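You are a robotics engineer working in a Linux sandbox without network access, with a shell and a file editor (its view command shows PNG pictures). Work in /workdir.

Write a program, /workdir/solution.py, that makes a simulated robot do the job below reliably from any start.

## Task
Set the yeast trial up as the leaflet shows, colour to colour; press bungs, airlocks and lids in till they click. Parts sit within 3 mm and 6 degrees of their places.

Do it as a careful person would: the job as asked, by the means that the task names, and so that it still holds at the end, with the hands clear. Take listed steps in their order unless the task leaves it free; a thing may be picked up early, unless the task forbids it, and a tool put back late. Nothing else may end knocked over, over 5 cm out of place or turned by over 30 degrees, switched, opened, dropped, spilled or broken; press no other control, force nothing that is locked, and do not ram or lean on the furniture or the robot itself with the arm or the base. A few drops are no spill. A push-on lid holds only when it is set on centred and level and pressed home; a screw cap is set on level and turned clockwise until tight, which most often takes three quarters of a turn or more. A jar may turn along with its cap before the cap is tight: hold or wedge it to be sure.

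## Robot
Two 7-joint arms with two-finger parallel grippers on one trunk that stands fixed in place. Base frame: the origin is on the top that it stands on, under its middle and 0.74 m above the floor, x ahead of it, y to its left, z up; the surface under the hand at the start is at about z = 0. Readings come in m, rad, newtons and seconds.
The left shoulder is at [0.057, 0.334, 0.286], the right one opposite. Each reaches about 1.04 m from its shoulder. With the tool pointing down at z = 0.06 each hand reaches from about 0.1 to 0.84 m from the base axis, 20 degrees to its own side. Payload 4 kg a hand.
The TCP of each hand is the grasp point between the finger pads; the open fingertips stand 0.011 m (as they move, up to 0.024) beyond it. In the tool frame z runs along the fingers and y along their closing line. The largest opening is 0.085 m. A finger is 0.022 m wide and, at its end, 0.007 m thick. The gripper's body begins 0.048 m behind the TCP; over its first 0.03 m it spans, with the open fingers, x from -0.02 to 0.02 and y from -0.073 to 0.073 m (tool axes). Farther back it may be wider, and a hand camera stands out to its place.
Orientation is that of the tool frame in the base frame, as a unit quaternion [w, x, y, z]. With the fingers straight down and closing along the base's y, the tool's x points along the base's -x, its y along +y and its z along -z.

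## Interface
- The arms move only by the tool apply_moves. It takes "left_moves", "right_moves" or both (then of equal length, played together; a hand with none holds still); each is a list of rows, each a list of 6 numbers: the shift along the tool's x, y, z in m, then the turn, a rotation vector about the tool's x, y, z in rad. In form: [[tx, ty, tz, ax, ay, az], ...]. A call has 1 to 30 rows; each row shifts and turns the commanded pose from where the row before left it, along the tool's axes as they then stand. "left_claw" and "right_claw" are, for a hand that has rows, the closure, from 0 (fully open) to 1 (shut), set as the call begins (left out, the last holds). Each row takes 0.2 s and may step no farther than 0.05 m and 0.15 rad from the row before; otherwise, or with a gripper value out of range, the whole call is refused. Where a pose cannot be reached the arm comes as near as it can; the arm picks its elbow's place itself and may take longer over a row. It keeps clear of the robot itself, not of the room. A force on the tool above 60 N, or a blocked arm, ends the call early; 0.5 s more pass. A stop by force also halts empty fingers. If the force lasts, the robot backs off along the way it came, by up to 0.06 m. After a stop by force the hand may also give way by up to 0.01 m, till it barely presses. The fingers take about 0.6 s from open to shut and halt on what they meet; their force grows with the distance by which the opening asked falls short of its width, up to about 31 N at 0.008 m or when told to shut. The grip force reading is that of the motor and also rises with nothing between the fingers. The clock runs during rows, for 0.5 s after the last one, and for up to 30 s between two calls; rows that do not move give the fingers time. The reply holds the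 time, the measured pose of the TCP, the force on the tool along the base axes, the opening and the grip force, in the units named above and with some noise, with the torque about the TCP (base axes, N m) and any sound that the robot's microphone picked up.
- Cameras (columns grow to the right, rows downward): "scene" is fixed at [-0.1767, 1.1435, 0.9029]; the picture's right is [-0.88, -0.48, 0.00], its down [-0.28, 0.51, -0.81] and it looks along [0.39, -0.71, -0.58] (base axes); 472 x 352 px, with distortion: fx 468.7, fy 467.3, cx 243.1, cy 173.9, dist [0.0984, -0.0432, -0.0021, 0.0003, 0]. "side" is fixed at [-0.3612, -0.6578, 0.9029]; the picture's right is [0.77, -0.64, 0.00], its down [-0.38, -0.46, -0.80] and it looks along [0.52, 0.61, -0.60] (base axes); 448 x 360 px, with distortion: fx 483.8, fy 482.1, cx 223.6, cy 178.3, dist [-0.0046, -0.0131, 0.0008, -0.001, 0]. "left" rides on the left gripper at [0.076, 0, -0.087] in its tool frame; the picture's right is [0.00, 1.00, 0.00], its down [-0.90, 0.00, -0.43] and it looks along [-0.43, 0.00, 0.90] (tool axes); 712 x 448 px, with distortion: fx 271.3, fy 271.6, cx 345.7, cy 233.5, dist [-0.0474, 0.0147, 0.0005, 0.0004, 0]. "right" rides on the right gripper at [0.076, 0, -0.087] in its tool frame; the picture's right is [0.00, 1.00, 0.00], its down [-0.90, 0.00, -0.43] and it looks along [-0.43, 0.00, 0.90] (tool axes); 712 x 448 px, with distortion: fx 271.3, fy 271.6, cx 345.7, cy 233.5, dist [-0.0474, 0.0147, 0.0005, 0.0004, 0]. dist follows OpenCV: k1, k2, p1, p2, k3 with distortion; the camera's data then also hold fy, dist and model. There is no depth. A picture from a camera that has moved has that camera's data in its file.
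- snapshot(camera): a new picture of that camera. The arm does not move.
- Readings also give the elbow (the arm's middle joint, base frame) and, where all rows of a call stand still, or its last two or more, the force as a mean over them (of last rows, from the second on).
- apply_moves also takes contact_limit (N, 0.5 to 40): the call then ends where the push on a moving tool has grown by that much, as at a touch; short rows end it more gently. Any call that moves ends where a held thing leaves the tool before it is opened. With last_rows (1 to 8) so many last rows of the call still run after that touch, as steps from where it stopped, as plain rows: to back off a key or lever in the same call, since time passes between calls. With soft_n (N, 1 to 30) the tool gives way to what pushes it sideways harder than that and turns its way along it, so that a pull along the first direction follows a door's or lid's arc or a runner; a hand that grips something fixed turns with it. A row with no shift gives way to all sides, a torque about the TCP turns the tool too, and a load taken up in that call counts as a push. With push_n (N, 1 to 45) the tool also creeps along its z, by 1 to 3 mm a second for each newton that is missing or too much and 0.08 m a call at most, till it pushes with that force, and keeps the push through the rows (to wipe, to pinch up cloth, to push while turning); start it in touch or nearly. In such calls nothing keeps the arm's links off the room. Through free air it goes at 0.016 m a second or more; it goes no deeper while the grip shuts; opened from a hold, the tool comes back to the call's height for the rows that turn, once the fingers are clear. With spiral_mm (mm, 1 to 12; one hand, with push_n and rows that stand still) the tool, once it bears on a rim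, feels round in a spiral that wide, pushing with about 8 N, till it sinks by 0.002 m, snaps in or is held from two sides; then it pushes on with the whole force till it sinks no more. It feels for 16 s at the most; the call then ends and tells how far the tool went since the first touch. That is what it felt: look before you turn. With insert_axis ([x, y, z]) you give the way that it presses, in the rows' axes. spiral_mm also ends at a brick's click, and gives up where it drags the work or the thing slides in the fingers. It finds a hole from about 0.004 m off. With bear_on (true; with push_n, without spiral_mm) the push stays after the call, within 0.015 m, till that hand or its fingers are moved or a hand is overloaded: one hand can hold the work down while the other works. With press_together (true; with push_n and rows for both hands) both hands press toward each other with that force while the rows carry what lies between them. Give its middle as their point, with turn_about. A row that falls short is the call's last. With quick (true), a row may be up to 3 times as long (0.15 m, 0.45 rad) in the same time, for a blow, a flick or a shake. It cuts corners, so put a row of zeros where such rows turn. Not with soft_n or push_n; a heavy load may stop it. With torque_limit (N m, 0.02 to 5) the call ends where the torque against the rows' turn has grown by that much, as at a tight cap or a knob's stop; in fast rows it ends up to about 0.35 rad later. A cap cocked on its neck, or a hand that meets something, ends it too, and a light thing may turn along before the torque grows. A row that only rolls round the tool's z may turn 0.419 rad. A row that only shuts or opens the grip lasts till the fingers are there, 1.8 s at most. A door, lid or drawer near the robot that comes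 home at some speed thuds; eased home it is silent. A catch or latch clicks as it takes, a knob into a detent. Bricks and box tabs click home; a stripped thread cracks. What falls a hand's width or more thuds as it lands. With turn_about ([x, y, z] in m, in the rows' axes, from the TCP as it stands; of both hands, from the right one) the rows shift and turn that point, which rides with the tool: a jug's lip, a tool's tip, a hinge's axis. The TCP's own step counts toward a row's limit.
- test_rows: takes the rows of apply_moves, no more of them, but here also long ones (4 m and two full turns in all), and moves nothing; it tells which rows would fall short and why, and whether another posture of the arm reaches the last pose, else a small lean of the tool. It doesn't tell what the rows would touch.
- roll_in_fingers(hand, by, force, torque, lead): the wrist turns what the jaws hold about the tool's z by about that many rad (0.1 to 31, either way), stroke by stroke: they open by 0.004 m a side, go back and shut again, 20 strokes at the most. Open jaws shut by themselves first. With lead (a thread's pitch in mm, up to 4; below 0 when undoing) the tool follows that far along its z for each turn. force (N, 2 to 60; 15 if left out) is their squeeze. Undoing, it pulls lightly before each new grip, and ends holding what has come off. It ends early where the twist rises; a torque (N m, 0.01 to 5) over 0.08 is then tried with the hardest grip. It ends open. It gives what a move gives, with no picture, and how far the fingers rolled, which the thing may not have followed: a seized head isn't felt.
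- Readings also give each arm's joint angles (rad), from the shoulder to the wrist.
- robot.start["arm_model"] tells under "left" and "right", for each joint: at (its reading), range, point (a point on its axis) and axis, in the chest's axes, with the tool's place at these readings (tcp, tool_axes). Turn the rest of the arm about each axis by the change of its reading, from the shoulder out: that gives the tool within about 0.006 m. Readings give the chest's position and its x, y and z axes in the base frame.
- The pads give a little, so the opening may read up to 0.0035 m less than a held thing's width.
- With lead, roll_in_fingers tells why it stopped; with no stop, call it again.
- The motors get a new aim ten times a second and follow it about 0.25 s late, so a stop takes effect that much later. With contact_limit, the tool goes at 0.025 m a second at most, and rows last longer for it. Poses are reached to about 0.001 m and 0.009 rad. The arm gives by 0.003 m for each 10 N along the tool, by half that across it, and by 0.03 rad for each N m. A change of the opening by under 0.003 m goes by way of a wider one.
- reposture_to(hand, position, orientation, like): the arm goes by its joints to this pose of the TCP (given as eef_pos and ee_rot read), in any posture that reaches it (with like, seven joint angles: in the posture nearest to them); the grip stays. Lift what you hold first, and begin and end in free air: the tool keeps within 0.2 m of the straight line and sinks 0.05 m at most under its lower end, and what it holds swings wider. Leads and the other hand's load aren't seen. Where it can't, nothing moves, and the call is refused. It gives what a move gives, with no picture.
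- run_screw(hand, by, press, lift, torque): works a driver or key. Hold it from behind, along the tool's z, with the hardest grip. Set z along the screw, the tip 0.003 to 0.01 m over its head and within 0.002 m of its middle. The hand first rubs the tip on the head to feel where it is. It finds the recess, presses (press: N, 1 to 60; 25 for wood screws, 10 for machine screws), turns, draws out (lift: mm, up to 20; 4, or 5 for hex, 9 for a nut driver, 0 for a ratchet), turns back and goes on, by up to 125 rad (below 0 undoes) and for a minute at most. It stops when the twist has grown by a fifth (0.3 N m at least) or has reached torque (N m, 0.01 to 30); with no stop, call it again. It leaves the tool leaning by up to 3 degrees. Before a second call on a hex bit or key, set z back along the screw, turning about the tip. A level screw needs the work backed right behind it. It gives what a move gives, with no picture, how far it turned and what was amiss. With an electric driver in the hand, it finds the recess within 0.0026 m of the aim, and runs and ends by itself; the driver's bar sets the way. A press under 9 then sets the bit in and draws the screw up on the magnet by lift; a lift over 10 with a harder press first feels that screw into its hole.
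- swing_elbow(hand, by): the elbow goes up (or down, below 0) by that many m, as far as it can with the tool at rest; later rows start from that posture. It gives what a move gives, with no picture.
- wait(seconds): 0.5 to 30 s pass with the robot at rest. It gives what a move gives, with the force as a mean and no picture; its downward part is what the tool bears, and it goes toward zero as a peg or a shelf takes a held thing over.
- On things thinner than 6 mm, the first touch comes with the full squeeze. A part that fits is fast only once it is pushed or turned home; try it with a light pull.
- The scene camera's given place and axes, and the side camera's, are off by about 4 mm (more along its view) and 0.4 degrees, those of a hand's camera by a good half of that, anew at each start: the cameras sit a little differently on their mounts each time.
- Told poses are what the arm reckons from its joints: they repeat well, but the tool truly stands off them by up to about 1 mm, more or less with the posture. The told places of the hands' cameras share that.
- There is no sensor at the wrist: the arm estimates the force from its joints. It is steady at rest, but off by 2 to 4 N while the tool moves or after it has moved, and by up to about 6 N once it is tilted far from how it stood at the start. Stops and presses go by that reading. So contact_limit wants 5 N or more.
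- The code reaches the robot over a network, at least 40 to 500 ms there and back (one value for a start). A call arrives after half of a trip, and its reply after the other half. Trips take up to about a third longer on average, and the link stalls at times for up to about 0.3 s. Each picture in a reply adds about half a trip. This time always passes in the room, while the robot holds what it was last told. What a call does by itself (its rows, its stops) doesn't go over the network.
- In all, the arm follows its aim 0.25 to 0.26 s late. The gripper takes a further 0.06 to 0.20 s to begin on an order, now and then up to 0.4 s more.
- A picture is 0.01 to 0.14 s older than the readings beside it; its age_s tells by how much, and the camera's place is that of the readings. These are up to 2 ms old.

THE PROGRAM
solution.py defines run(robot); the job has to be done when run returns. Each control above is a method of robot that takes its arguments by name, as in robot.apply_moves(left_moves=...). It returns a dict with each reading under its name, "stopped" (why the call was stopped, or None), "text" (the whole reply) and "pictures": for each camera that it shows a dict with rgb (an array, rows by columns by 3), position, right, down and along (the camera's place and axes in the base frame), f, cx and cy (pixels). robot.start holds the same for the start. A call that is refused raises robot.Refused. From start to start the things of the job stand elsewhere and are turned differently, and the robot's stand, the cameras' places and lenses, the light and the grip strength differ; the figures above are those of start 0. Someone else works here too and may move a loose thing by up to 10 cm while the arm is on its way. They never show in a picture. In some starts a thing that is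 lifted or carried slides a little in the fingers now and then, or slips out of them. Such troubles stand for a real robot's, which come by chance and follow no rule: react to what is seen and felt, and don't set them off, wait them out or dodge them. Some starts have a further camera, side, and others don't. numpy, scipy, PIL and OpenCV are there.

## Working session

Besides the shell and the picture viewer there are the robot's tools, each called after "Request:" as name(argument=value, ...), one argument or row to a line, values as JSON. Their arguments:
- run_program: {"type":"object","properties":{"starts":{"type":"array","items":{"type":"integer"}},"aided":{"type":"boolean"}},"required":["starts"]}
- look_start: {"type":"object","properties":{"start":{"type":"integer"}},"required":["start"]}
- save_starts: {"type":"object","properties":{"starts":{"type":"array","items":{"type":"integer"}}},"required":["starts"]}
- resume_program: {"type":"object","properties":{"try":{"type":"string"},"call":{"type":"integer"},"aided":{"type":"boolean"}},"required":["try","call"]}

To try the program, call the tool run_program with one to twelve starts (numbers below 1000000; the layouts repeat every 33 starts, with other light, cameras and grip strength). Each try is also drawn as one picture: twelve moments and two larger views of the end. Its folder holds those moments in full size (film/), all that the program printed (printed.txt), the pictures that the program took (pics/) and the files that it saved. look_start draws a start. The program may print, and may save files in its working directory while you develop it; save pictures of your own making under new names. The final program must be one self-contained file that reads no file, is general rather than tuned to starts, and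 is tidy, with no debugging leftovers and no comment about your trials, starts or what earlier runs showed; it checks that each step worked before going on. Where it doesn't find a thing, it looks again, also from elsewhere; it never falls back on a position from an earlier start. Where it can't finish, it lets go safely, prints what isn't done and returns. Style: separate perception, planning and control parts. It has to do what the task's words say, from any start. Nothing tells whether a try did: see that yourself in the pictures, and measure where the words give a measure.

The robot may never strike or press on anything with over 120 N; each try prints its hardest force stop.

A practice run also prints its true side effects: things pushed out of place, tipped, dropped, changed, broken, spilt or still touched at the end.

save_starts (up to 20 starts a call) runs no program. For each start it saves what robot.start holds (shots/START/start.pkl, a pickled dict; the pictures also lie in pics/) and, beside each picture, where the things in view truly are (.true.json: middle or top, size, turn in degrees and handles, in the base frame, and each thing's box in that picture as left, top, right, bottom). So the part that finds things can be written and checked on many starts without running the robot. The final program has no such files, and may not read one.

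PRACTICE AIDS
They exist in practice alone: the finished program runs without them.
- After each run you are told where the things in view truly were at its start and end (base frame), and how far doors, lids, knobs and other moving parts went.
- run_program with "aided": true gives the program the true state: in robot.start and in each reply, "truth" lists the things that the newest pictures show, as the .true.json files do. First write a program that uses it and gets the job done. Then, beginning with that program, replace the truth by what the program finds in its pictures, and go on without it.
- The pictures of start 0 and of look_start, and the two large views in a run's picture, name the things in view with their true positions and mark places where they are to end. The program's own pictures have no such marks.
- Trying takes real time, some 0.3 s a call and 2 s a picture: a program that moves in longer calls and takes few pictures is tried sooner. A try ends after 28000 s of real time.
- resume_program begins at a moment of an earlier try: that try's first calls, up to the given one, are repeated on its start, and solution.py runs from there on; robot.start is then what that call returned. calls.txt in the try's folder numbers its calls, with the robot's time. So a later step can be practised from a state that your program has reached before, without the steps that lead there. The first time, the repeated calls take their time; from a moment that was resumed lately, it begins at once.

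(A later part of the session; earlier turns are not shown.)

```bash
cd /workdir; cat src/c2_planner.py
```

```text
@dataclass
class Holds:
    """The ways to grip one kind of part, as poses of the tool in the part's frame."""
    poses: np.ndarray
    widths: np.ndarray
    costs: np.ndarray          # for carrying the part at all
    fitting_costs: np.ndarray  # on top of that, for fitting it into its place
    shut: np.ndarray           # spheres of the fingers as they hold it
    open: np.ndarray           # and as they just clear it


# For each kind: heights of the pads' lowest corner on the part, and the tool's best tilt
# from the part's axis.  At a positive tilt the camera is on the side of the part's foot.
GRIP_HEIGHTS = {"bottle": (0.116, 0.050), "bung": (0.019, 0.011, 0.004), "airlock": (0.047, 0.060, 0.034, -0.005),
                "bell": (0.025, 0.016, 0.009), "lid": (0.0025, -0.004)}
BEST_TILT = {"bottle": 0, "bung": 0, "airlock": 45, "bell": 0, "lid": 0}
# For pressing a fitted part again: how high the pads' front corners are on it, and how far past its axis.
PINCHES = {"bung": (0.0275, 0.003), "airlock": (0.055, 0.01), "lid": (0.012, 0.01)}
PAD_WIDTH, PAD_LENGTH = 0.022, 0.037
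FINGER_SLACK = 0.0045
DEBUG=0


@functools.cache
def holds_for(kind):
    shape, rows = SHAPES[kind], []
    along = np.arange(0.0005, shape.length, 0.001)
    tilts = [sign * tilt for tilt in (15, 30, 45, 60, 75, 90, 110, 130) for sign in (1, -1)]
    for degrees, low, beside in itertools.product([0] + tilts, GRIP_HEIGHTS[kind], (0, 0.0035, 0.007)):
        tilt = np.radians(abs(degrees))
        x, z = np.array([np.cos(tilt), 0, -np.sin(tilt)]), np.array([-np.sin(tilt), 0, -np.cos(tilt)])
        corner = (beside + np.interp(abs(degrees), (0, 45, 90, 130), (0.011, 0, -0.009, 0.003))) * X + low * Z
        tips = corner - PAD_WIDTH / 2 * x
        offsets = along[:, None] * Z - tips
        touched = along[(np.abs(offsets @ x) < PAD_WIDTH / 2) & (np.abs(offsets @ z + PAD_LENGTH / 2) < PAD_LENGTH / 2)]
        if len(touched) < 7:
            continue
        width = 2 * np.interp(touched, shape.heights[1:-1], shape.radii[1:-1]).max()
        pose = frame(tips - fingertip_reach(width) * z, z, x * (1 if degrees >= 0 else -1))
        if clearance(transform(pose, HAND_SPHERES[:, :3]), HAND_SPHERES[:, 3], shape.solids(np.eye(4))) < 0.006:
            continue
        cost = 0.15 * max(0, 10 - len(touched)) + 40 * beside + 0.002 * abs(degrees) + 0.1 * (degrees < 0)
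        fitting = (abs(degrees - BEST_TILT[kind]) / 60) ** 2 + 0.5 * (degrees < 0)
        if kind == "airlock" and degrees < 30:
            fitting += 3    # its stem would be out of the camera's sight
        rows.append((pose, width, cost, fitting, finger_spheres(width), finger_spheres(width + 2 * FINGER_SLACK)))
    return Holds(*(np.array(column) for column in zip(*rows)))


@dataclass
class Transfer:
    """One carry: the tool poses at which a hand takes a part and lets go of it."""
    hand: str
    take: np.ndarray
    leave: np.ndarray
    goal: np.ndarray    # the part's pose as it is let go
    width: float
    cost: float
    final: bool


class Planner:
    """Finds grips, viewpoints and ways for the arms that keep clear of everything known."""

    HOVER, LIFT = 0.09, 0.008
    SPINS = spins(24)

    def __init__(self, arms, scene):
        self.arms, self.scene = arms, scene
        self.random = np.random.default_rng(0)

    # ---- clearance

    def surroundings(self, hand, but=(), other_joints=None):
        """Solids around a hand; the other arm counts as parked unless its joints are given."""
        other = other_hand(hand)
        if other_joints is None:
            other_joints = self.parking(other)[1]
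        return (self.scene.solids(but) + CAMERA_POST + [self.arms[other].column()]
                + self.arms[other].solids(other_joints))

    def arm_gap(self, hand, q, solids):
        arm = self.arms[hand]
        return clearance(arm.link_centres(arm.forward(q)[1]), arm.LINK_RADIUS, solids)

    def hand_gap(self, hand, poses, spheres, solids, enough=0.03):
        return clearance(transform(poses, spheres[..., :3]), spheres[..., 3],
                         solids + [self.arms[hand].column()], enough)

    def gap(self, hand, q, spheres, solids):
        """Clearance of the whole arm with the spheres that ride on its tool."""
        poses = self.arms[hand].forward(q)[0]
        return np.minimum(self.hand_gap(hand, poses, spheres, solids), self.arm_gap(hand, q, solids))

    # ---- ways

    @functools.cache
    def parking(self, hand):
        side = np.sign(self.arms[hand].foot[1])
        pose = frame(self.arms[hand].foot + [0.15, side * 0.26, 0.38], -Z, X + 1.7 * side * Y)
        return pose, self.arms[hand].posture(pose[None])[0][0]

    def joint_line(self, hand, start, end, step):
        """Postures from start to end, so close that the tool moves by a step or a row's turn."""
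        poses = self.arms[hand].forward(np.linspace(start, end, 25))[0]
        distance, angle = separation(poses[:-1], poses[1:])
        return np.linspace(start, end, 2 + int(24 * max(distance.max() / step, angle.max() / (3.3 * step))))

    def route(self, hand, start, goal, spheres, solids):
        """A clear chain of (pose, posture) from the joints at the start to the goal pose, or None."""
        arm = self.arms[hand]
        here = arm.forward(start)[0][0]
        stops = [goal]
        for pose in (here, goal):
            upright = frame(pose[:3, 3], -Z, pose[:3, 0] - pose[:3, 2] * pose[2, 0])
            inward = arm.foot + 0.3 * unit((pose[:3, 3] - arm.foot) * [1, 1, 0])
            stops += [shifted(pose, rise * Z) for rise in (0.05, 0.11, 0.19)]
            stops += [backed(pose, 0.06), shifted(pose, [-0.1, 0, 0]), shifted(pose, [-0.1, 0, 0.12]),
                      shifted(upright, max(0.05, 0.38 - pose[2, 3]) * Z)]
            stops += [frame(inward + height * Z, -Z, upright[:3, 0]) for height in (0.29, 0.4)]
        for _ in range(3):
            chain = self._shortest_chain(hand, start, np.array(stops), spheres, solids)
            if chain:
                return chain
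            picks = np.array(stops)[self.random.integers(len(stops), size=25)]
            stops += list(shifted(picks, self.random.normal([-0.02, 0, 0.02], 0.07, (len(picks), 3))))
        return None

    def _shortest_chain(self, hand, start, stops, spheres, solids):
        """The shortest way to the first of the stops, by any of the others."""
        arm, wanted = self.arms[hand], 0.02
        postures, reached = arm.posture(stops)
        if not reached[0]:
            return None
        stops = np.concatenate([arm.forward(start)[0], stops[reached]])
        postures = np.vstack([start, postures[reached]])
        gaps = self.gap(hand, postures, spheres, solids)
        margins = np.minimum(wanted, gaps - 0.003)
        usable = {k for k in range(1, len(stops)) if k == 1 or gaps[k] > min(wanted, gaps[:2].min())}
        distances = separation(stops[:, None], stops)[0]
        lengths = 0.05 + np.maximum(distances, 0.15 * np.abs(postures[:, None] - postures).max(axis=-1))

        def clear(a, b):
            """Near an end that is close to something, the way may be as close as that end."""
            path = self.joint_line(hand, postures[a], postures[b], 0.015)
            gain = 0.004 * np.arange(len(path))
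            needed = np.minimum(margins[a] + gain, margins[b] + gain[::-1])
            needed = np.minimum(needed, np.clip(margins[[a, b]].min() + 0.008, 0.012, wanted))
            return np.all(self.gap(hand, path, spheres, solids) >= needed)
        queue, done = [(0.0, 0.0, [0])], set()
        while queue:
            _, length, chain = heapq.heappop(queue)
            last = chain[-1]
            if last in done or (last and not clear(*chain[-2:])):
                continue
            if last == 1:
                return [(stops[k], postures[k]) for k in chain[1:]]
            done.add(last)
            for k in usable - done:
                total = length + lengths[last, k]
                heapq.heappush(queue, (total + (k != 1) * lengths[k, 1], total, chain + [k]))
        return None

    def viewpoint(self, hand, start, eyes, target, spheres, solids):
        """Of the tool poses that look at the target from one of the eyes, a near and clear one
        that has the picture's long side along the table."""
        eyes = np.atleast_2d(eyes)
        cameras = (frame(eyes, target - eyes)[:, None] @ spins(12)).reshape(-1, 4, 4)
        poses = turned(cameras, 0.25 * cameras[:, :3, 0], cameras[:, :3, 3]) @ invert(CAMERA_MOUNT)
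        postures, reached = self.arms[hand].posture(poses)
        costs = (0.3 * np.abs(postures - start).max(axis=1) + poses[:, 2, 2] - 3 * np.abs(poses[:, 1, 1])
                 + 0.5 * np.repeat(np.arange(len(eyes)), 12) / len(eyes))
        reached &= (self.gap(hand, postures, spheres, solids) > 0.025) & (self.arms[hand].room(postures) > 0.15)
        return poses[reached][costs[reached].argmin()] if reached.any() else None

    def step_aside(self, hand, tool, spheres, solids):
        """A clear pose nearby from which the camera looks past the held part at what is under it."""
        camera = (tool @ CAMERA_MOUNT)[:3, 3] - tool[:3, 3]
        for share in (1, 0.6):
            pose = shifted(tool, share * (-0.05 * unit(camera * [1, 1, 0]) + 0.015 * Z))
            postures, reached = self.arms[hand].posture(line(tool, pose, 0.02))
            if reached.all() and self.arms[hand].room(postures).min() > 0.1 and self.gap(hand, postures, spheres, solids).min() > 0.012:
                return pose
        return None

    # ---- grips

    def access(self, hand, part, pose, wanted=True, final=False, but=()):
        """For each hold, the cost and the tool pose of its best use on the part at this pose:
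        to come up to it with open fingers and carry it off, or the other way round."""
        holds, arm = holds_for(part.kind), self.arms[hand]
        stack = self.scene.stack(pose[:3, 3]) if final else []
        ground, board, *others = self.surroundings(hand, (part, *but, *stack))
        bearing = [ground, board] + [solid for below in stack for solid in below.solids()]
        solids = bearing + others
        pose = frame(pose[:3, 3], pose[:3, 2], Z + 0.01 * X)
        index = np.flatnonzero(np.broadcast_to(wanted, holds.costs.shape))
        tools = ((pose @ self.SPINS) @ holds.poses[index, None]).reshape(-1, 4, 4)
        index = np.repeat(index, len(self.SPINS))
        costs = 1.5 * np.abs(tools[:, 2, 1]) + 0.5 * (1 + tools[:, 2, 2]) ** 2

        def require(margins, comfort=1e-9):
            nonlocal index, tools, costs
            keep = margins > 0
            if DEBUG: print(hand,len(keep),keep.sum(),margins.max(initial=-9).round(4))
            costs = costs + 1.5 * (1 - ramp(margins, 0, comfort)) ** 2
            index, tools, costs = index[keep], tools[keep], costs[keep]

        def margin(poses, fingers):
            return np.minimum(self.hand_gap(hand, poses, fingers[index], others, 0.012) - 0.002,
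                              0.5 * (self.hand_gap(hand, poses, HAND_SPHERES, solids) - 0.005)).min(axis=0)

        require(0.55 - np.maximum(tools[:, 2, 2], np.abs(tools[:, 2, 1])))
        require(self.hand_gap(hand, tools, holds.shut[index], bearing, 0.003) - 0.0012)
        require(margin(tools[None], holds.open))
        require(margin(np.stack([backed(tools, back) for back in (0, 0.015, 0.03, 0.06, self.HOVER)]), holds.open), 0.009)
        way_out = margin(np.stack([shifted(tools, rise * Z) for rise in (0.015, 0.035, 0.06)]), holds.shut)
        if not final:
            slanting = np.stack([backed(shifted(tools, self.LIFT * Z), back) for back in (0, 0.02, 0.04, 0.07)])
            carried = self.hand_gap(hand, slanting @ invert(tools), part.shape.spheres(pose), others, 0.012).min(axis=0)
            way_out = np.maximum(way_out, np.minimum(margin(slanting, holds.shut), carried - 0.002))
        require(way_out, 0.004)
        for back, rise in ((0, 0), (self.HOVER, 0), (0, 0.06)):
            if len(index):
                postures, reached = arm.posture(shifted(backed(tools, back), rise * Z))
                margins = np.minimum(10 * (self.arm_gap(hand, postures, solids) - 0.008), arm.room(postures) - 0.12)
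                costs = costs + 0.01 * np.square(postures[:, 6])
                require(np.where(reached, margins, -1), 0.15)
        best_costs, best_tools = np.full(len(holds.costs), np.inf), np.zeros((len(holds.costs), 4, 4))
        order = np.argsort(-costs)
        best_costs[index[order]], best_tools[index[order]] = costs[order], tools[order]
        return best_costs, best_tools

    def takes(self, part, pose, but=()):
        """For each hand, what it costs to take the part with each hold, and the tool poses."""
        holds = holds_for(part.kind)
        options = {}
        for hand in HANDS:
            costs, tools = self.access(hand, part, pose, but=but)
            if part.kind == "bottle":    # it would swing in a grip far to the side of its middle
                lever = norm((tools[:, :3, 3] - transform(pose, 0.055 * Z[None]))[:, :2])
                costs = np.where(lever > 0.035, np.inf, costs)
            options[hand] = costs + holds.costs, tools
        return options

    def carry(self, part, takes, goal, final):
        """The cheapest way to bring the part to the goal in one grip, or None."""
        holds, best = holds_for(part.kind), None
        for hand, (costs, tools) in takes.items():
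            if np.isfinite(costs).any():
                leave_costs, leaves = self.access(hand, part, goal, np.isfinite(costs), final)
                total = costs + leave_costs + final * holds.fitting_costs
                k = total.argmin()
                if np.isfinite(total[k]) and (best is None or total[k] < best.cost):
                    best = Transfer(hand, tools[k], leaves[k], leaves[k] @ invert(holds.poses[k]),
                                    holds.widths[k], total[k], final)
        return best

    def free_spots(self, part):
        """Points on the board with room around them, the best first."""
        bench = self.scene.bench
        low, high = np.array(bench.BOARD)
        points = transform(bench.pose, grid(low + 0.04, high - 0.035, 0.015).reshape(-1, 3))
        fixed = [bench.holder, *bench.sockets, *bench.stand, *CAMERA_POST, *(arm.column() for arm in self.arms.values())]
        loose = [solid for other in self.scene.parts if other is not part for solid in other.solids()]
        room = np.minimum(clearance((points + 0.03 * Z)[:, None], 0, loose, 0.075),
                          clearance((points + 0.03 * Z)[:, None], 0, fixed, 0.11) - 0.035)
        scores = room - 0.08 * norm(points - bench.pose[:3, 3] + 0.12 * X)
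        scores[room < part.shape.radius + 0.02] = -np.inf
        spots = []
        while np.isfinite(scores.max()) and len(spots) < 4:
            spots.append(points[scores.argmax()])
            scores[norm(points - spots[-1]) < 0.11] = -np.inf
        return spots

    def put_down(self, part, takes, onward, good_enough):
        """The best way to set the part down in the open, or None; onward(pose) is the cost
        of what then remains to be done with it."""
        bench, best, least = self.scene.bench, None, np.inf
        for lying in (False, True)[part.kind == "airlock":]:
            for spot in self.free_spots(part):
                for yaw in (-np.pi / 2, np.pi / 2, np.pi, 0) if lying else (None,):
                    goal = resting_poses(part.kind, bench, spot[None], yaw if yaw is None else np.array([yaw]))[0]
                    if lying and clearance(part.shape.spheres(goal)[:, :3], 0,
                                           self.scene.solids((part,))[2:]) < 0.012:
                        continue
                    transfer = self.carry(part, takes, goal, False)
                    if transfer and transfer.cost < least:
                        transfer.cost += onward(goal) + 2 * (lying and part.kind != "airlock")
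                        if transfer.cost < least:
                            best, least = transfer, transfer.cost
                        if least < good_enough:
                            return best
            if best:
                break
        return best

    def unload(self, hand, part, held, width):
        """A way to set down the part in the hand, by the known hold that is most like its own."""
        holds, own = holds_for(part.kind), invert(held)
        unlike = (norm(holds.poses[:, 2, :3] - own[2, :3]) + 30 * np.abs(holds.poses[:, 2, 3] - own[2, 3]))
        costs = np.where(unlike <= np.sort(unlike)[3], unlike, np.inf)
        return self.put_down(part, {hand: (costs, holds.poses)}, lambda pose: 0, 3)

    def next_transfer(self, part, seat):
        """The next carry toward the part's seat: straight there, or to a better place first."""
        takes = self.takes(part, part.pose)
        direct = self.carry(part, takes, seat, True)
        unavoidable = min(costs.min() for costs, _ in takes.values())
        if not np.isfinite(unavoidable) or (direct and direct.cost < unavoidable + 2.5):
            return direct

        def onward(pose):
            transfer = self.carry(part, self.takes(part, pose), seat, True)
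            return 1.5 + transfer.cost if transfer else 20.0
        staged = self.put_down(part, takes, onward, unavoidable + 3)
        return staged if staged and (direct is None or staged.cost < direct.cost) else direct

    def pinch(self, part):
        """A hand, a tool pose and an opening by which the pads' corners take a fitted part
        from the side, between its carrier and what it carries."""
        height, beyond = PINCHES[part.kind]
        hold = frame(np.zeros(3), -X - Z, X - Z)
        corner = height * Z - beyond * X
        hold = backed(shifted(hold, corner + PAD_WIDTH / 2 * hold[:3, 0]), fingertip_reach(2 * part.shape.radius))
        tools = (frame(part.pose[:3, 3]) @ self.SPINS @ (hold @ spins(2))[:, None]).reshape(-1, 4, 4)
        opening, best, most = 2 * part.shape.radius + 0.022, (None, None), 0.01
        spheres = np.vstack([HAND_SPHERES, finger_spheres(opening)])
        for hand, arm in self.arms.items():
            solids, margins = self.surroundings(hand, self.scene.stack(part.middle)), []
            for back in (0, self.HOVER):
                postures, reached = arm.posture(backed(tools, back))
                margins += [reached * self.gap(hand, postures, spheres, solids), 0.05 * arm.room(postures)]
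            margins = np.min(margins, axis=0)
            if margins.max() > most:
                best, most = (hand, tools[margins.argmax()]), margins.max()
        return *best, opening

    def take_cost(self, part, pose, but=()):
        return min(costs.min() for costs, _ in self.takes(part, pose, but).values())

    def widest_opening(self, hand, part, tool, width, stack=()):
        """How far the fingers may open around the part at this tool pose and on the way to it."""
        solids = self.surroundings(hand, (part, *stack))[2:]
        floor = self.scene.solids()[:2]
        way = np.array([backed(tool, back) for back in (0, 0.015, 0.03, 0.06, self.HOVER)])
        for slack in (0.012, 0.009, 0.0065):
            fingers = finger_spheres(min(FULL_OPENING, width + 2 * slack))
            if self.hand_gap(hand, way, fingers, solids).min() > 0.006 and self.hand_gap(hand, tool, fingers, floor) > 0.002:
                return min(FULL_OPENING, width + 2 * slack)
        return width + 2 * FINGER_SLACK

    def way_out(self, hand, part, pose, tool, width):
        """The tool poses by which a part at this pose is lifted clear: straight up if there is room."""
        solids = self.surroundings(hand, (part,))[2:]
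        spheres = np.vstack([HAND_SPHERES, finger_spheres(width), part.shape.spheres(invert(tool) @ pose)])
        lifted = shifted(tool, self.LIFT * Z)
        ways = [np.array([shifted(tool, rise * Z) for rise in (self.LIFT, 0.02, 0.04, 0.06)]),
                np.array([backed(lifted, back) for back in (0, 0.02, 0.045, 0.07)])]
        return max(ways, key=lambda way: self.hand_gap(hand, way[1:], spheres, solids, 0.008).min())
```

```bash
cd /workdir; cat src/d_control.py src/d2_hands.py
```

```text
# =============================================================================
# Control
# =============================================================================


class Setback(Exception):
    """A step did not go as planned; the caller looks again and tries anew."""

    def __init__(self, reason, lost=()):
        super().__init__(reason)
        self.lost = lost    # the parts that are not where they were thought to be


class Body:
    """The robot's controls in terms of poses in the base frame."""

    MAX_ROWS = 30

    def __init__(self, robot):
        self.robot = robot
        self.readings = robot.start
        self.aim = {hand: self.pose(hand) for hand in HANDS}
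        self.sounds = []

    def pose(self, hand):
        w, *vector = self.readings[hand + "_ee_rot"]
        pose = frame(self.readings[hand + "_eef_pos"])
        pose[:3, :3] = rotation_matrix(2 * np.arctan2(norm(vector), w) * unit(vector))
        return pose

    def joints(self, hand):
        return np.array(self.readings[hand + "_joint angles"])

    def opening(self, hand):
        return self.readings[hand + "_gripper_width"]

    def force(self, hand):
        return np.array(self.readings[hand + "_wrist_force"])

    def lag(self, hand):
        """How far the hand is held up over where it was sent; the arm acts as a spring."""
        return self.pose(hand)[2, 3] - self.aim[hand][2, 3]

    def heard(self, sound):
        return self.sounds.count(sound)

    def picture(self, hand):
        return self.robot.snapshot(camera=hand)["pictures"][hand]

    def _take(self, reply):
        self.readings = reply
        for text in reply["text"].splitlines():
            if text.startswith("heard:"):
                self.sounds += [word.strip() for word in text[len("heard:"):].split(",")]

    def track(self, hand, poses, opening=None, touch=None):
        """Run through the poses, one row each.  Tells whether the last one was reached."""
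        options = {}
        if opening is not None:
            options[hand + "_claw"] = float(np.clip(1 - opening / FULL_OPENING, 0, 1))
        if touch is not None:
            options["contact_limit"] = touch
        poses = np.concatenate([line(a, b, 0.048, 0.146) for a, b in zip([self.aim[hand], *poses], poses)])
        for first in range(0, len(poses), self.MAX_ROWS):
            part = np.array([self.aim[hand], *poses[first:first + self.MAX_ROWS]])
            steps = invert(part[:-1]) @ part[1:]
            rows = np.hstack([steps[:, :3, 3], rotation_vector(steps[:, :3, :3])])
            self._take(self.robot.apply_moves(**{hand + "_moves": rows.tolist()}, **options))
            distance, angle = separation(self.pose(hand), part[-1])
            if self.readings["stopped"] or distance > 0.012 or angle > 0.06:
                self.aim[hand] = self.pose(hand)
                return False
            self.aim[hand] = part[-1]
        return True

    def move(self, hand, goal, step=0.04, opening=None, touch=None):
        return self.track(hand, line(self.aim[hand], goal, step), opening, touch)

    def shift(self, hand, by, step=0.04, touch=None):
        return self.move(hand, shifted(self.aim[hand], by), step, touch=touch)

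    def correct(self, hand, goal, step=0.02, touch=None):
        """Move by what separates the measured pose from the goal, which cancels sag."""
        return self.move(hand, goal @ invert(self.pose(hand)) @ self.aim[hand], step, touch=touch)

    def relax(self, hand):
        if self.lag(hand) > 0.0025:
            self.shift(hand, self.lag(hand) * Z)

    def grip(self, hand, opening):
        self.track(hand, [self.aim[hand]], opening)
        return self.opening(hand)

    def reposture(self, hand, pose, q):
        turn = cv2.Rodrigues(pose[:3, :3])[0].ravel()
        quaternion = np.append(np.cos(norm(turn) / 2), np.sin(norm(turn) / 2) * unit(turn))
        self._take(self.robot.reposture_to(hand=hand, position=pose[:3, 3].tolist(),
                                           orientation=quaternion.tolist(), like=q.tolist()))
        arrived = not self.readings["stopped"] and separation(self.pose(hand), pose)[0] < 0.01
        self.aim[hand] = pose if arrived else self.pose(hand)
        return arrived


class Mover:
    """Takes the hands from place to place, one at a time, around everything known."""

    def __init__(self, body, planner):
        self.body, self.planner = body, planner
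        self.loads = {}    # hand: the part that it holds, and that part's pose on the tool
        self.parked = set()

    def spheres(self, hand, opening=None):
        """What rides on the tool, with the fingers as they are and as they are about to be."""
        spheres = [HAND_SPHERES, finger_spheres(self.body.opening(hand))]
        if opening is not None:
            spheres.append(finger_spheres(opening))
        if hand in self.loads:
            part, pose = self.loads[hand]
            spheres.append(part.shape.spheres(pose))
        return np.vstack(spheres)

    def surroundings(self, hand, but=()):
        held = [part for part, _ in self.loads.values()]
        return self.planner.surroundings(hand, (*held, *but), self.body.joints(other_hand(hand)))

    def engage(self, hand):
        """Get the other arm out of this one's way."""
        if other_hand(hand) not in self.parked:
            self.park(other_hand(hand))
        self.parked.discard(hand)

    def park(self, hand):
        self.travel(hand, self.planner.parking(hand)[0])
        self.parked.add(hand)

    def travel(self, hand, goal, opening=None):
        """Go to the goal by rows where the arm then keeps a good posture, else by its joints."""
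        body, planner, arm = self.body, self.planner, self.planner.arms[hand]
        solids, spheres, q = self.surroundings(hand), self.spheres(hand, opening), body.joints(hand)
        chain = planner.route(hand, q, goal, spheres, solids)
        if chain is None:
            raise Setback("found no clear way")

        def require(arrived):
            if not arrived:
                raise Setback("the arm was stopped on its way")
        rows = []
        for (here, posture), (pose, next_posture) in itertools.pairwise([(body.aim[hand], q), *chain]):
            line_up = planner.joint_line(hand, posture, next_posture, 0.04)
            poses = [*arm.forward(line_up)[0][1:-1], pose]
            passed = arm.follow(q, poses)
            least = min(0.015, planner.gap(hand, line_up, spheres, solids).min() - 0.004)
            if (passed is not None and arm.alike(passed[-1], next_posture)
                    and planner.arm_gap(hand, passed, solids).min() > least):
                rows, q = rows + poses, passed[-1]
                continue
            require(not rows or body.track(hand, rows))
            swing = planner.joint_line(hand, body.joints(hand), next_posture, 0.015)
            if rows and planner.gap(hand, swing, spheres, solids).min() < least:
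                require(self.swing(hand, here, posture))
            require(self.swing(hand, pose, next_posture))
            rows, q = [], body.joints(hand)
        if rows or opening is not None:
            require(body.track(hand, rows or [goal], opening))

    def swing(self, hand, pose, posture, halvings=2):
        """Go by the joints; in halves, if the whole way is refused.  Tells whether it arrived."""
        try:
            return self.body.reposture(hand, pose, posture)
        except self.body.robot.Refused:
            half = (self.body.joints(hand) + posture) / 2
            ends = (self.planner.arms[hand].forward(half)[0][0], half), (pose, posture)
            return halvings > 0 and all(self.swing(hand, *end, halvings - 1) for end in ends)

    def steady(self, hand, goal):
        """Work the measured pose onto the goal, against friction in the joints."""
        for _ in range(4):
            distance, angle = separation(self.body.pose(hand), goal)
            if distance < 0.0004 and angle < 0.012:
                break
            self.body.correct(hand, goal)

    def withdraw(self, hand):
        """If the hand is close to something, draw it back or up, whichever leads into the open."""
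        pose, spheres, solids = self.body.aim[hand], self.spheres(hand), self.surroundings(hand)
        if self.planner.hand_gap(hand, pose, spheres, solids) < 0.015:
            distances = (0.01, 0.025, 0.045, 0.07)
            ways = [np.array([shifted(pose, distance * way) for distance in distances]) for way in (Z, -pose[:3, 2])]
            self.body.track(hand, max(ways[::1 if hand in self.loads else -1],
                                      key=lambda way: self.planner.hand_gap(hand, way, spheres, solids, 0.005).sum()))

    def aim_camera(self, hand, eyes, target):
        """Bring the hand's camera to one of the eyes, facing the target.  Tells whether it could."""
        self.engage(hand)
        pose = self.planner.viewpoint(hand, self.body.joints(hand), eyes, target,
                                      self.spheres(hand, FULL_OPENING), self.surroundings(hand))
        if pose is not None:
            self.travel(hand, pose, FULL_OPENING)
        return pose is not None


class Hands:
    """The skills: taking a part, fitting it and setting it down, each under the hand's camera."""

    # For each kind that clicks: how far the arm may give way under the press, and its steps.
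    PRESSES = {"bung": (0.008, 0.002), "airlock": (0.005, 0.0008), "lid": (0.013, 0.0015)}
    # Aims to try, along the fingers and across them, when a part comes down on the rim.
    OFFSETS = np.array([(0, 0), (0, 0), (1.3, 0), (-1.3, 0), (0, 1.2), (0, -1.2)]) / 1000

    def __init__(self, mover, eyes):
        self.mover, self.eyes = mover, eyes
        self.body, self.planner, self.scene = mover.body, mover.planner, eyes.scene

    def _go(self, hand, goal, step=0.03, touch=None):
        if not self.body.move(hand, goal, step, touch=touch):
            self._check_grip(hand)
            raise Setback("the hand was stopped")

    def _check_grip(self, hand):
        if hand in self.mover.loads and self.body.opening(hand) < 0.0035:
            raise Setback("the part has slipped out")

    # ---- taking

    def take(self, part, transfer):
        hand, body, middle = transfer.hand, self.body, part.shape.length / 2 * Z
        opening = self.planner.widest_opening(hand, part, transfer.take, transfer.width)
        planned, tool = part.pose, transfer.take
        self.mover.engage(hand)
        self.mover.travel(hand, backed(tool, Planner.HOVER), opening)
        for back in (0.035, 0.012):
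            view = self.eyes.view(hand)
            gone = self.eyes.vanished(view, [part]) + ([] if self.eyes.refit(part, view) else [part])
            if gone:
                raise Setback("a part has been moved", gone)
            tool = motion(planned, part.pose, middle) @ transfer.take
            distance, angle = separation(tool, transfer.take)
            if distance > 0.008 or angle > 0.2:
                raise Setback("the part lies otherwise than was planned for")
            self._go(hand, backed(tool, back), 0.02 if back > 0.02 else 0.008, None if back > 0.02 else 10)
        if not body.correct(hand, tool, 0.004, touch=10):
            raise Setback("the fingers met something", [part])
        width = body.grip(hand, 0)
        if not transfer.width - 0.006 < width < transfer.width + 0.004:
            body.grip(hand, opening)
            raise Setback("the fingers missed the part", [part])
        tool = body.pose(hand)
        held = invert(tool) @ part.pose
        held = frame(held[:3, 3] * [1, 0, 1], held[:3, 2] * [1, 0, 1])
        self.mover.loads[hand] = part, held
        if not body.track(hand, self.planner.way_out(hand, part, tool @ held, body.aim[hand], width)):
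            self._check_grip(hand)
            raise Setback("the part won't lift")
        self._look_in_hand(hand)

    def _look_in_hand(self, hand):
        """Check that the part is still held and measure how.  Gives the view."""
        self._check_grip(hand)
        part, held = self.mover.loads[hand]
        view = self.eyes.view(hand)
        held = self.eyes.in_hand(part, view, held)
        if held is None:
            raise Setback("the part doesn't show between the fingers")
        self.mover.loads[hand] = part, held
        part.pose = view.tool @ held
        view.occluders += part.solids()
        return view

    def _tool_for(self, hand, goal, planned):
        """The tool pose near the planned one that brings the held part to the goal."""
        return motion(planned @ self.mover.loads[hand][1], goal, np.zeros(3)) @ planned

    def _let_go(self, hand, stack=()):
        """Open the fingers and draw them off the part."""
        body = self.body
        part, held = self.mover.loads.pop(hand)
        part.pose, part.views = body.pose(hand) @ held, []
        opening = self.planner.widest_opening(hand, part, body.pose(hand), body.opening(hand) + 0.001, stack)
        body.grip(hand, opening)
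        if not body.track(hand, [backed(body.aim[hand], back) for back in (0.01, 0.025, 0.05, 0.075)]):
            raise Setback("the hand was stopped as it drew back")

    # ---- setting down

    def set_down(self, part, transfer):
        hand, body = transfer.hand, self.body
        tool = self._tool_for(hand, transfer.goal, transfer.leave)
        self.mover.travel(hand, self.planner.way_out(hand, part, transfer.goal, tool, transfer.width)[-1])
        gone = self.eyes.vanished(self._look_in_hand(hand), [part])
        if gone:
            raise Setback("a part has been moved", gone)
        tool = self._tool_for(hand, transfer.goal, transfer.leave)
        way = self.planner.way_out(hand, part, transfer.goal, tool, transfer.width)
        if not body.track(hand, way[::-1]):
            raise Setback("the hand was stopped")
        body.correct(hand, shifted(tool, -0.0005 * Z), 0.0015, touch=6)
        self._check_grip(hand)
        self._let_go(hand)
        if not self.eyes.refit(part, self.eyes.view(hand)):
            raise Setback("the part didn't stay where it was put", [part])

    # ---- fitting

    def fit(self, part, transfer, colour):
        hand, body, scene = transfer.hand, self.body, self.scene
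        shape, carrier = part.shape, scene.carrier(part.kind, colour)
        above = shifted(self._tool_for(hand, scene.seat(part.kind, colour), transfer.leave), (shape.depth + 0.035) * Z)
        self.mover.travel(hand, above)
        views = [self._look_in_hand(hand)]
        aside = self.planner.step_aside(hand, above, self.mover.spheres(hand), self.mover.surroundings(hand))
        if aside is not None:
            self._go(hand, aside)
            views.append(self._look_in_hand(hand))
        for miss in self.OFFSETS:
            mouth = self._find_mouth(part, colour, views)
            seat = frame(mouth - shape.depth * Z)
            self._go(hand, shifted(self._tool_for(hand, seat, transfer.leave), (shape.depth + 0.018) * Z))
            views = views[:2] + [self._look_in_hand(hand)]
            mouth = self._find_mouth(part, colour, views)
            across = unit(transfer.leave[:3, 1] * [1, 1, 0])
            seat = frame(mouth - shape.depth * Z + miss[0] * np.cross(across, Z) + miss[1] * across)
            if self._insert(hand, part, self._tool_for(hand, seat, transfer.leave)):
                break
            self._go(hand, shifted(self._tool_for(hand, seat, transfer.leave), (shape.depth + 0.035) * Z), 0.01)
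            views = [self._look_in_hand(hand)]
        else:
            raise Setback(f"the {part.kind} won't go in")
        self._let_go(hand, scene.stack(mouth))
        part.pose, part.placed = frame(mouth * [1, 1, 0] + (Bench.HOLE_FLOOR + shape.seat) * Z), colour
        self.check_fitted(hand, part, carrier)

    def check_fitted(self, hand, part, carrier):
        self.eyes.support = self.eyes.refit_stack(part, [self.eyes.view(hand)])

    def _find_mouth(self, part, colour, views):
        scene = self.scene
        if part.kind == "bottle":
            holder = self.eyes.refit_holder(views, [])
            return transform(holder @ invert(scene.bench.pose), scene.mouth(part.kind, colour)[None])[0]
        carrier = scene.carrier(part.kind, colour)
        self.eyes.support = self.eyes.refit_stack(carrier, views)
        return carrier.top

    def _insert(self, hand, part, home):
        """Lower the held part till the tool is at home, and press.  Tells whether it went in."""
        body, depth = self.body, part.shape.depth

        def height():
            self._check_grip(hand)
            return body.pose(hand)[2, 3] - home[2, 3]

        def lower(to, step, touch=None):
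            body.shift(hand, (to - height()) * Z, step, touch)
            return height() < to + 0.0025
        self._go(hand, shifted(home, (depth + 0.004) * Z), 0.006)
        self._check_grip(hand)
        self.mover.steady(hand, shifted(home, (depth + 0.004) * Z))
        clicks = body.heard("snap")
        went_in = lower(depth - 0.0045, 0.002) and lower(0.003 * (part.kind != "bell"), 0.003, 9)
        if went_in and part.kind == "bottle":
            body.shift(hand, -0.006 * Z, 0.001, touch=6)
        if part.kind in self.PRESSES and height() < 0.007:
            if part.kind == "airlock":    # a hard grip would lever the bung out of the bottle
                body.grip(hand, body.opening(hand) - 0.0032)
            went_in = self._press(hand, part.kind, clicks)
        body.relax(hand)
        return went_in

    def _press(self, hand, kind, clicks):
        """Push down, step by step, till one more click is heard.  Tells whether it was."""
        body, (limit, step) = self.body, self.PRESSES[kind]
        for _ in range(int((limit + 0.007) / step)):
            if body.heard("snap") > clicks or body.lag(hand) > limit:
                break
            body.shift(hand, -step * Z)
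        return body.heard("snap") > clicks

    def press_again(self, part):
        """Pinch a fitted part and press it.  Tells whether it clicked."""
        body, clicks = self.body, self.body.heard("snap")
        hand, tool, opening = self.planner.pinch(part)
        if hand is None:
            raise Setback(f"found no way to get at the {part.kind}")
        self.mover.engage(hand)
        self.mover.travel(hand, backed(tool, Planner.HOVER), opening)
        planned = part.pose
        self.eyes.refit_stack(part, [self.eyes.view(hand)])
        tool = shifted(tool, (part.pose - planned)[:3, 3] * [1, 1, 0])
        self._go(hand, tool, 0.015)
        body.grip(hand, 2 * part.shape.radius - 0.004)
        clicked = self._press(hand, part.kind, clicks)
        body.relax(hand)
        body.grip(hand, opening)
        self._go(hand, backed(body.aim[hand], 0.075), 0.02)
        return clicked

    # ---- after a setback

    def recover(self, hand):
        """Free the hand and draw it back.  Gives the parts whose place is no longer known."""
        body = self.body
        if hand not in self.mover.loads:
            self.mover.withdraw(hand)
            return []
        part = self.mover.loads[hand][0]
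        if body.opening(hand) > 0.0035:
            for _ in range(2):
                try:
                    self.mover.withdraw(hand)
                    transfer = self.planner.unload(hand, *self.mover.loads[hand], body.opening(hand))
                    if transfer:
                        self.set_down(part, transfer)
                        return []
                except Setback:
                    if hand not in self.mover.loads or body.opening(hand) < 0.0035:
                        break
        if hand in self.mover.loads:
            part.pose = body.pose(hand) @ self.mover.loads.pop(hand)[1]
            body.grip(hand, 0.05)
        return [part]
```

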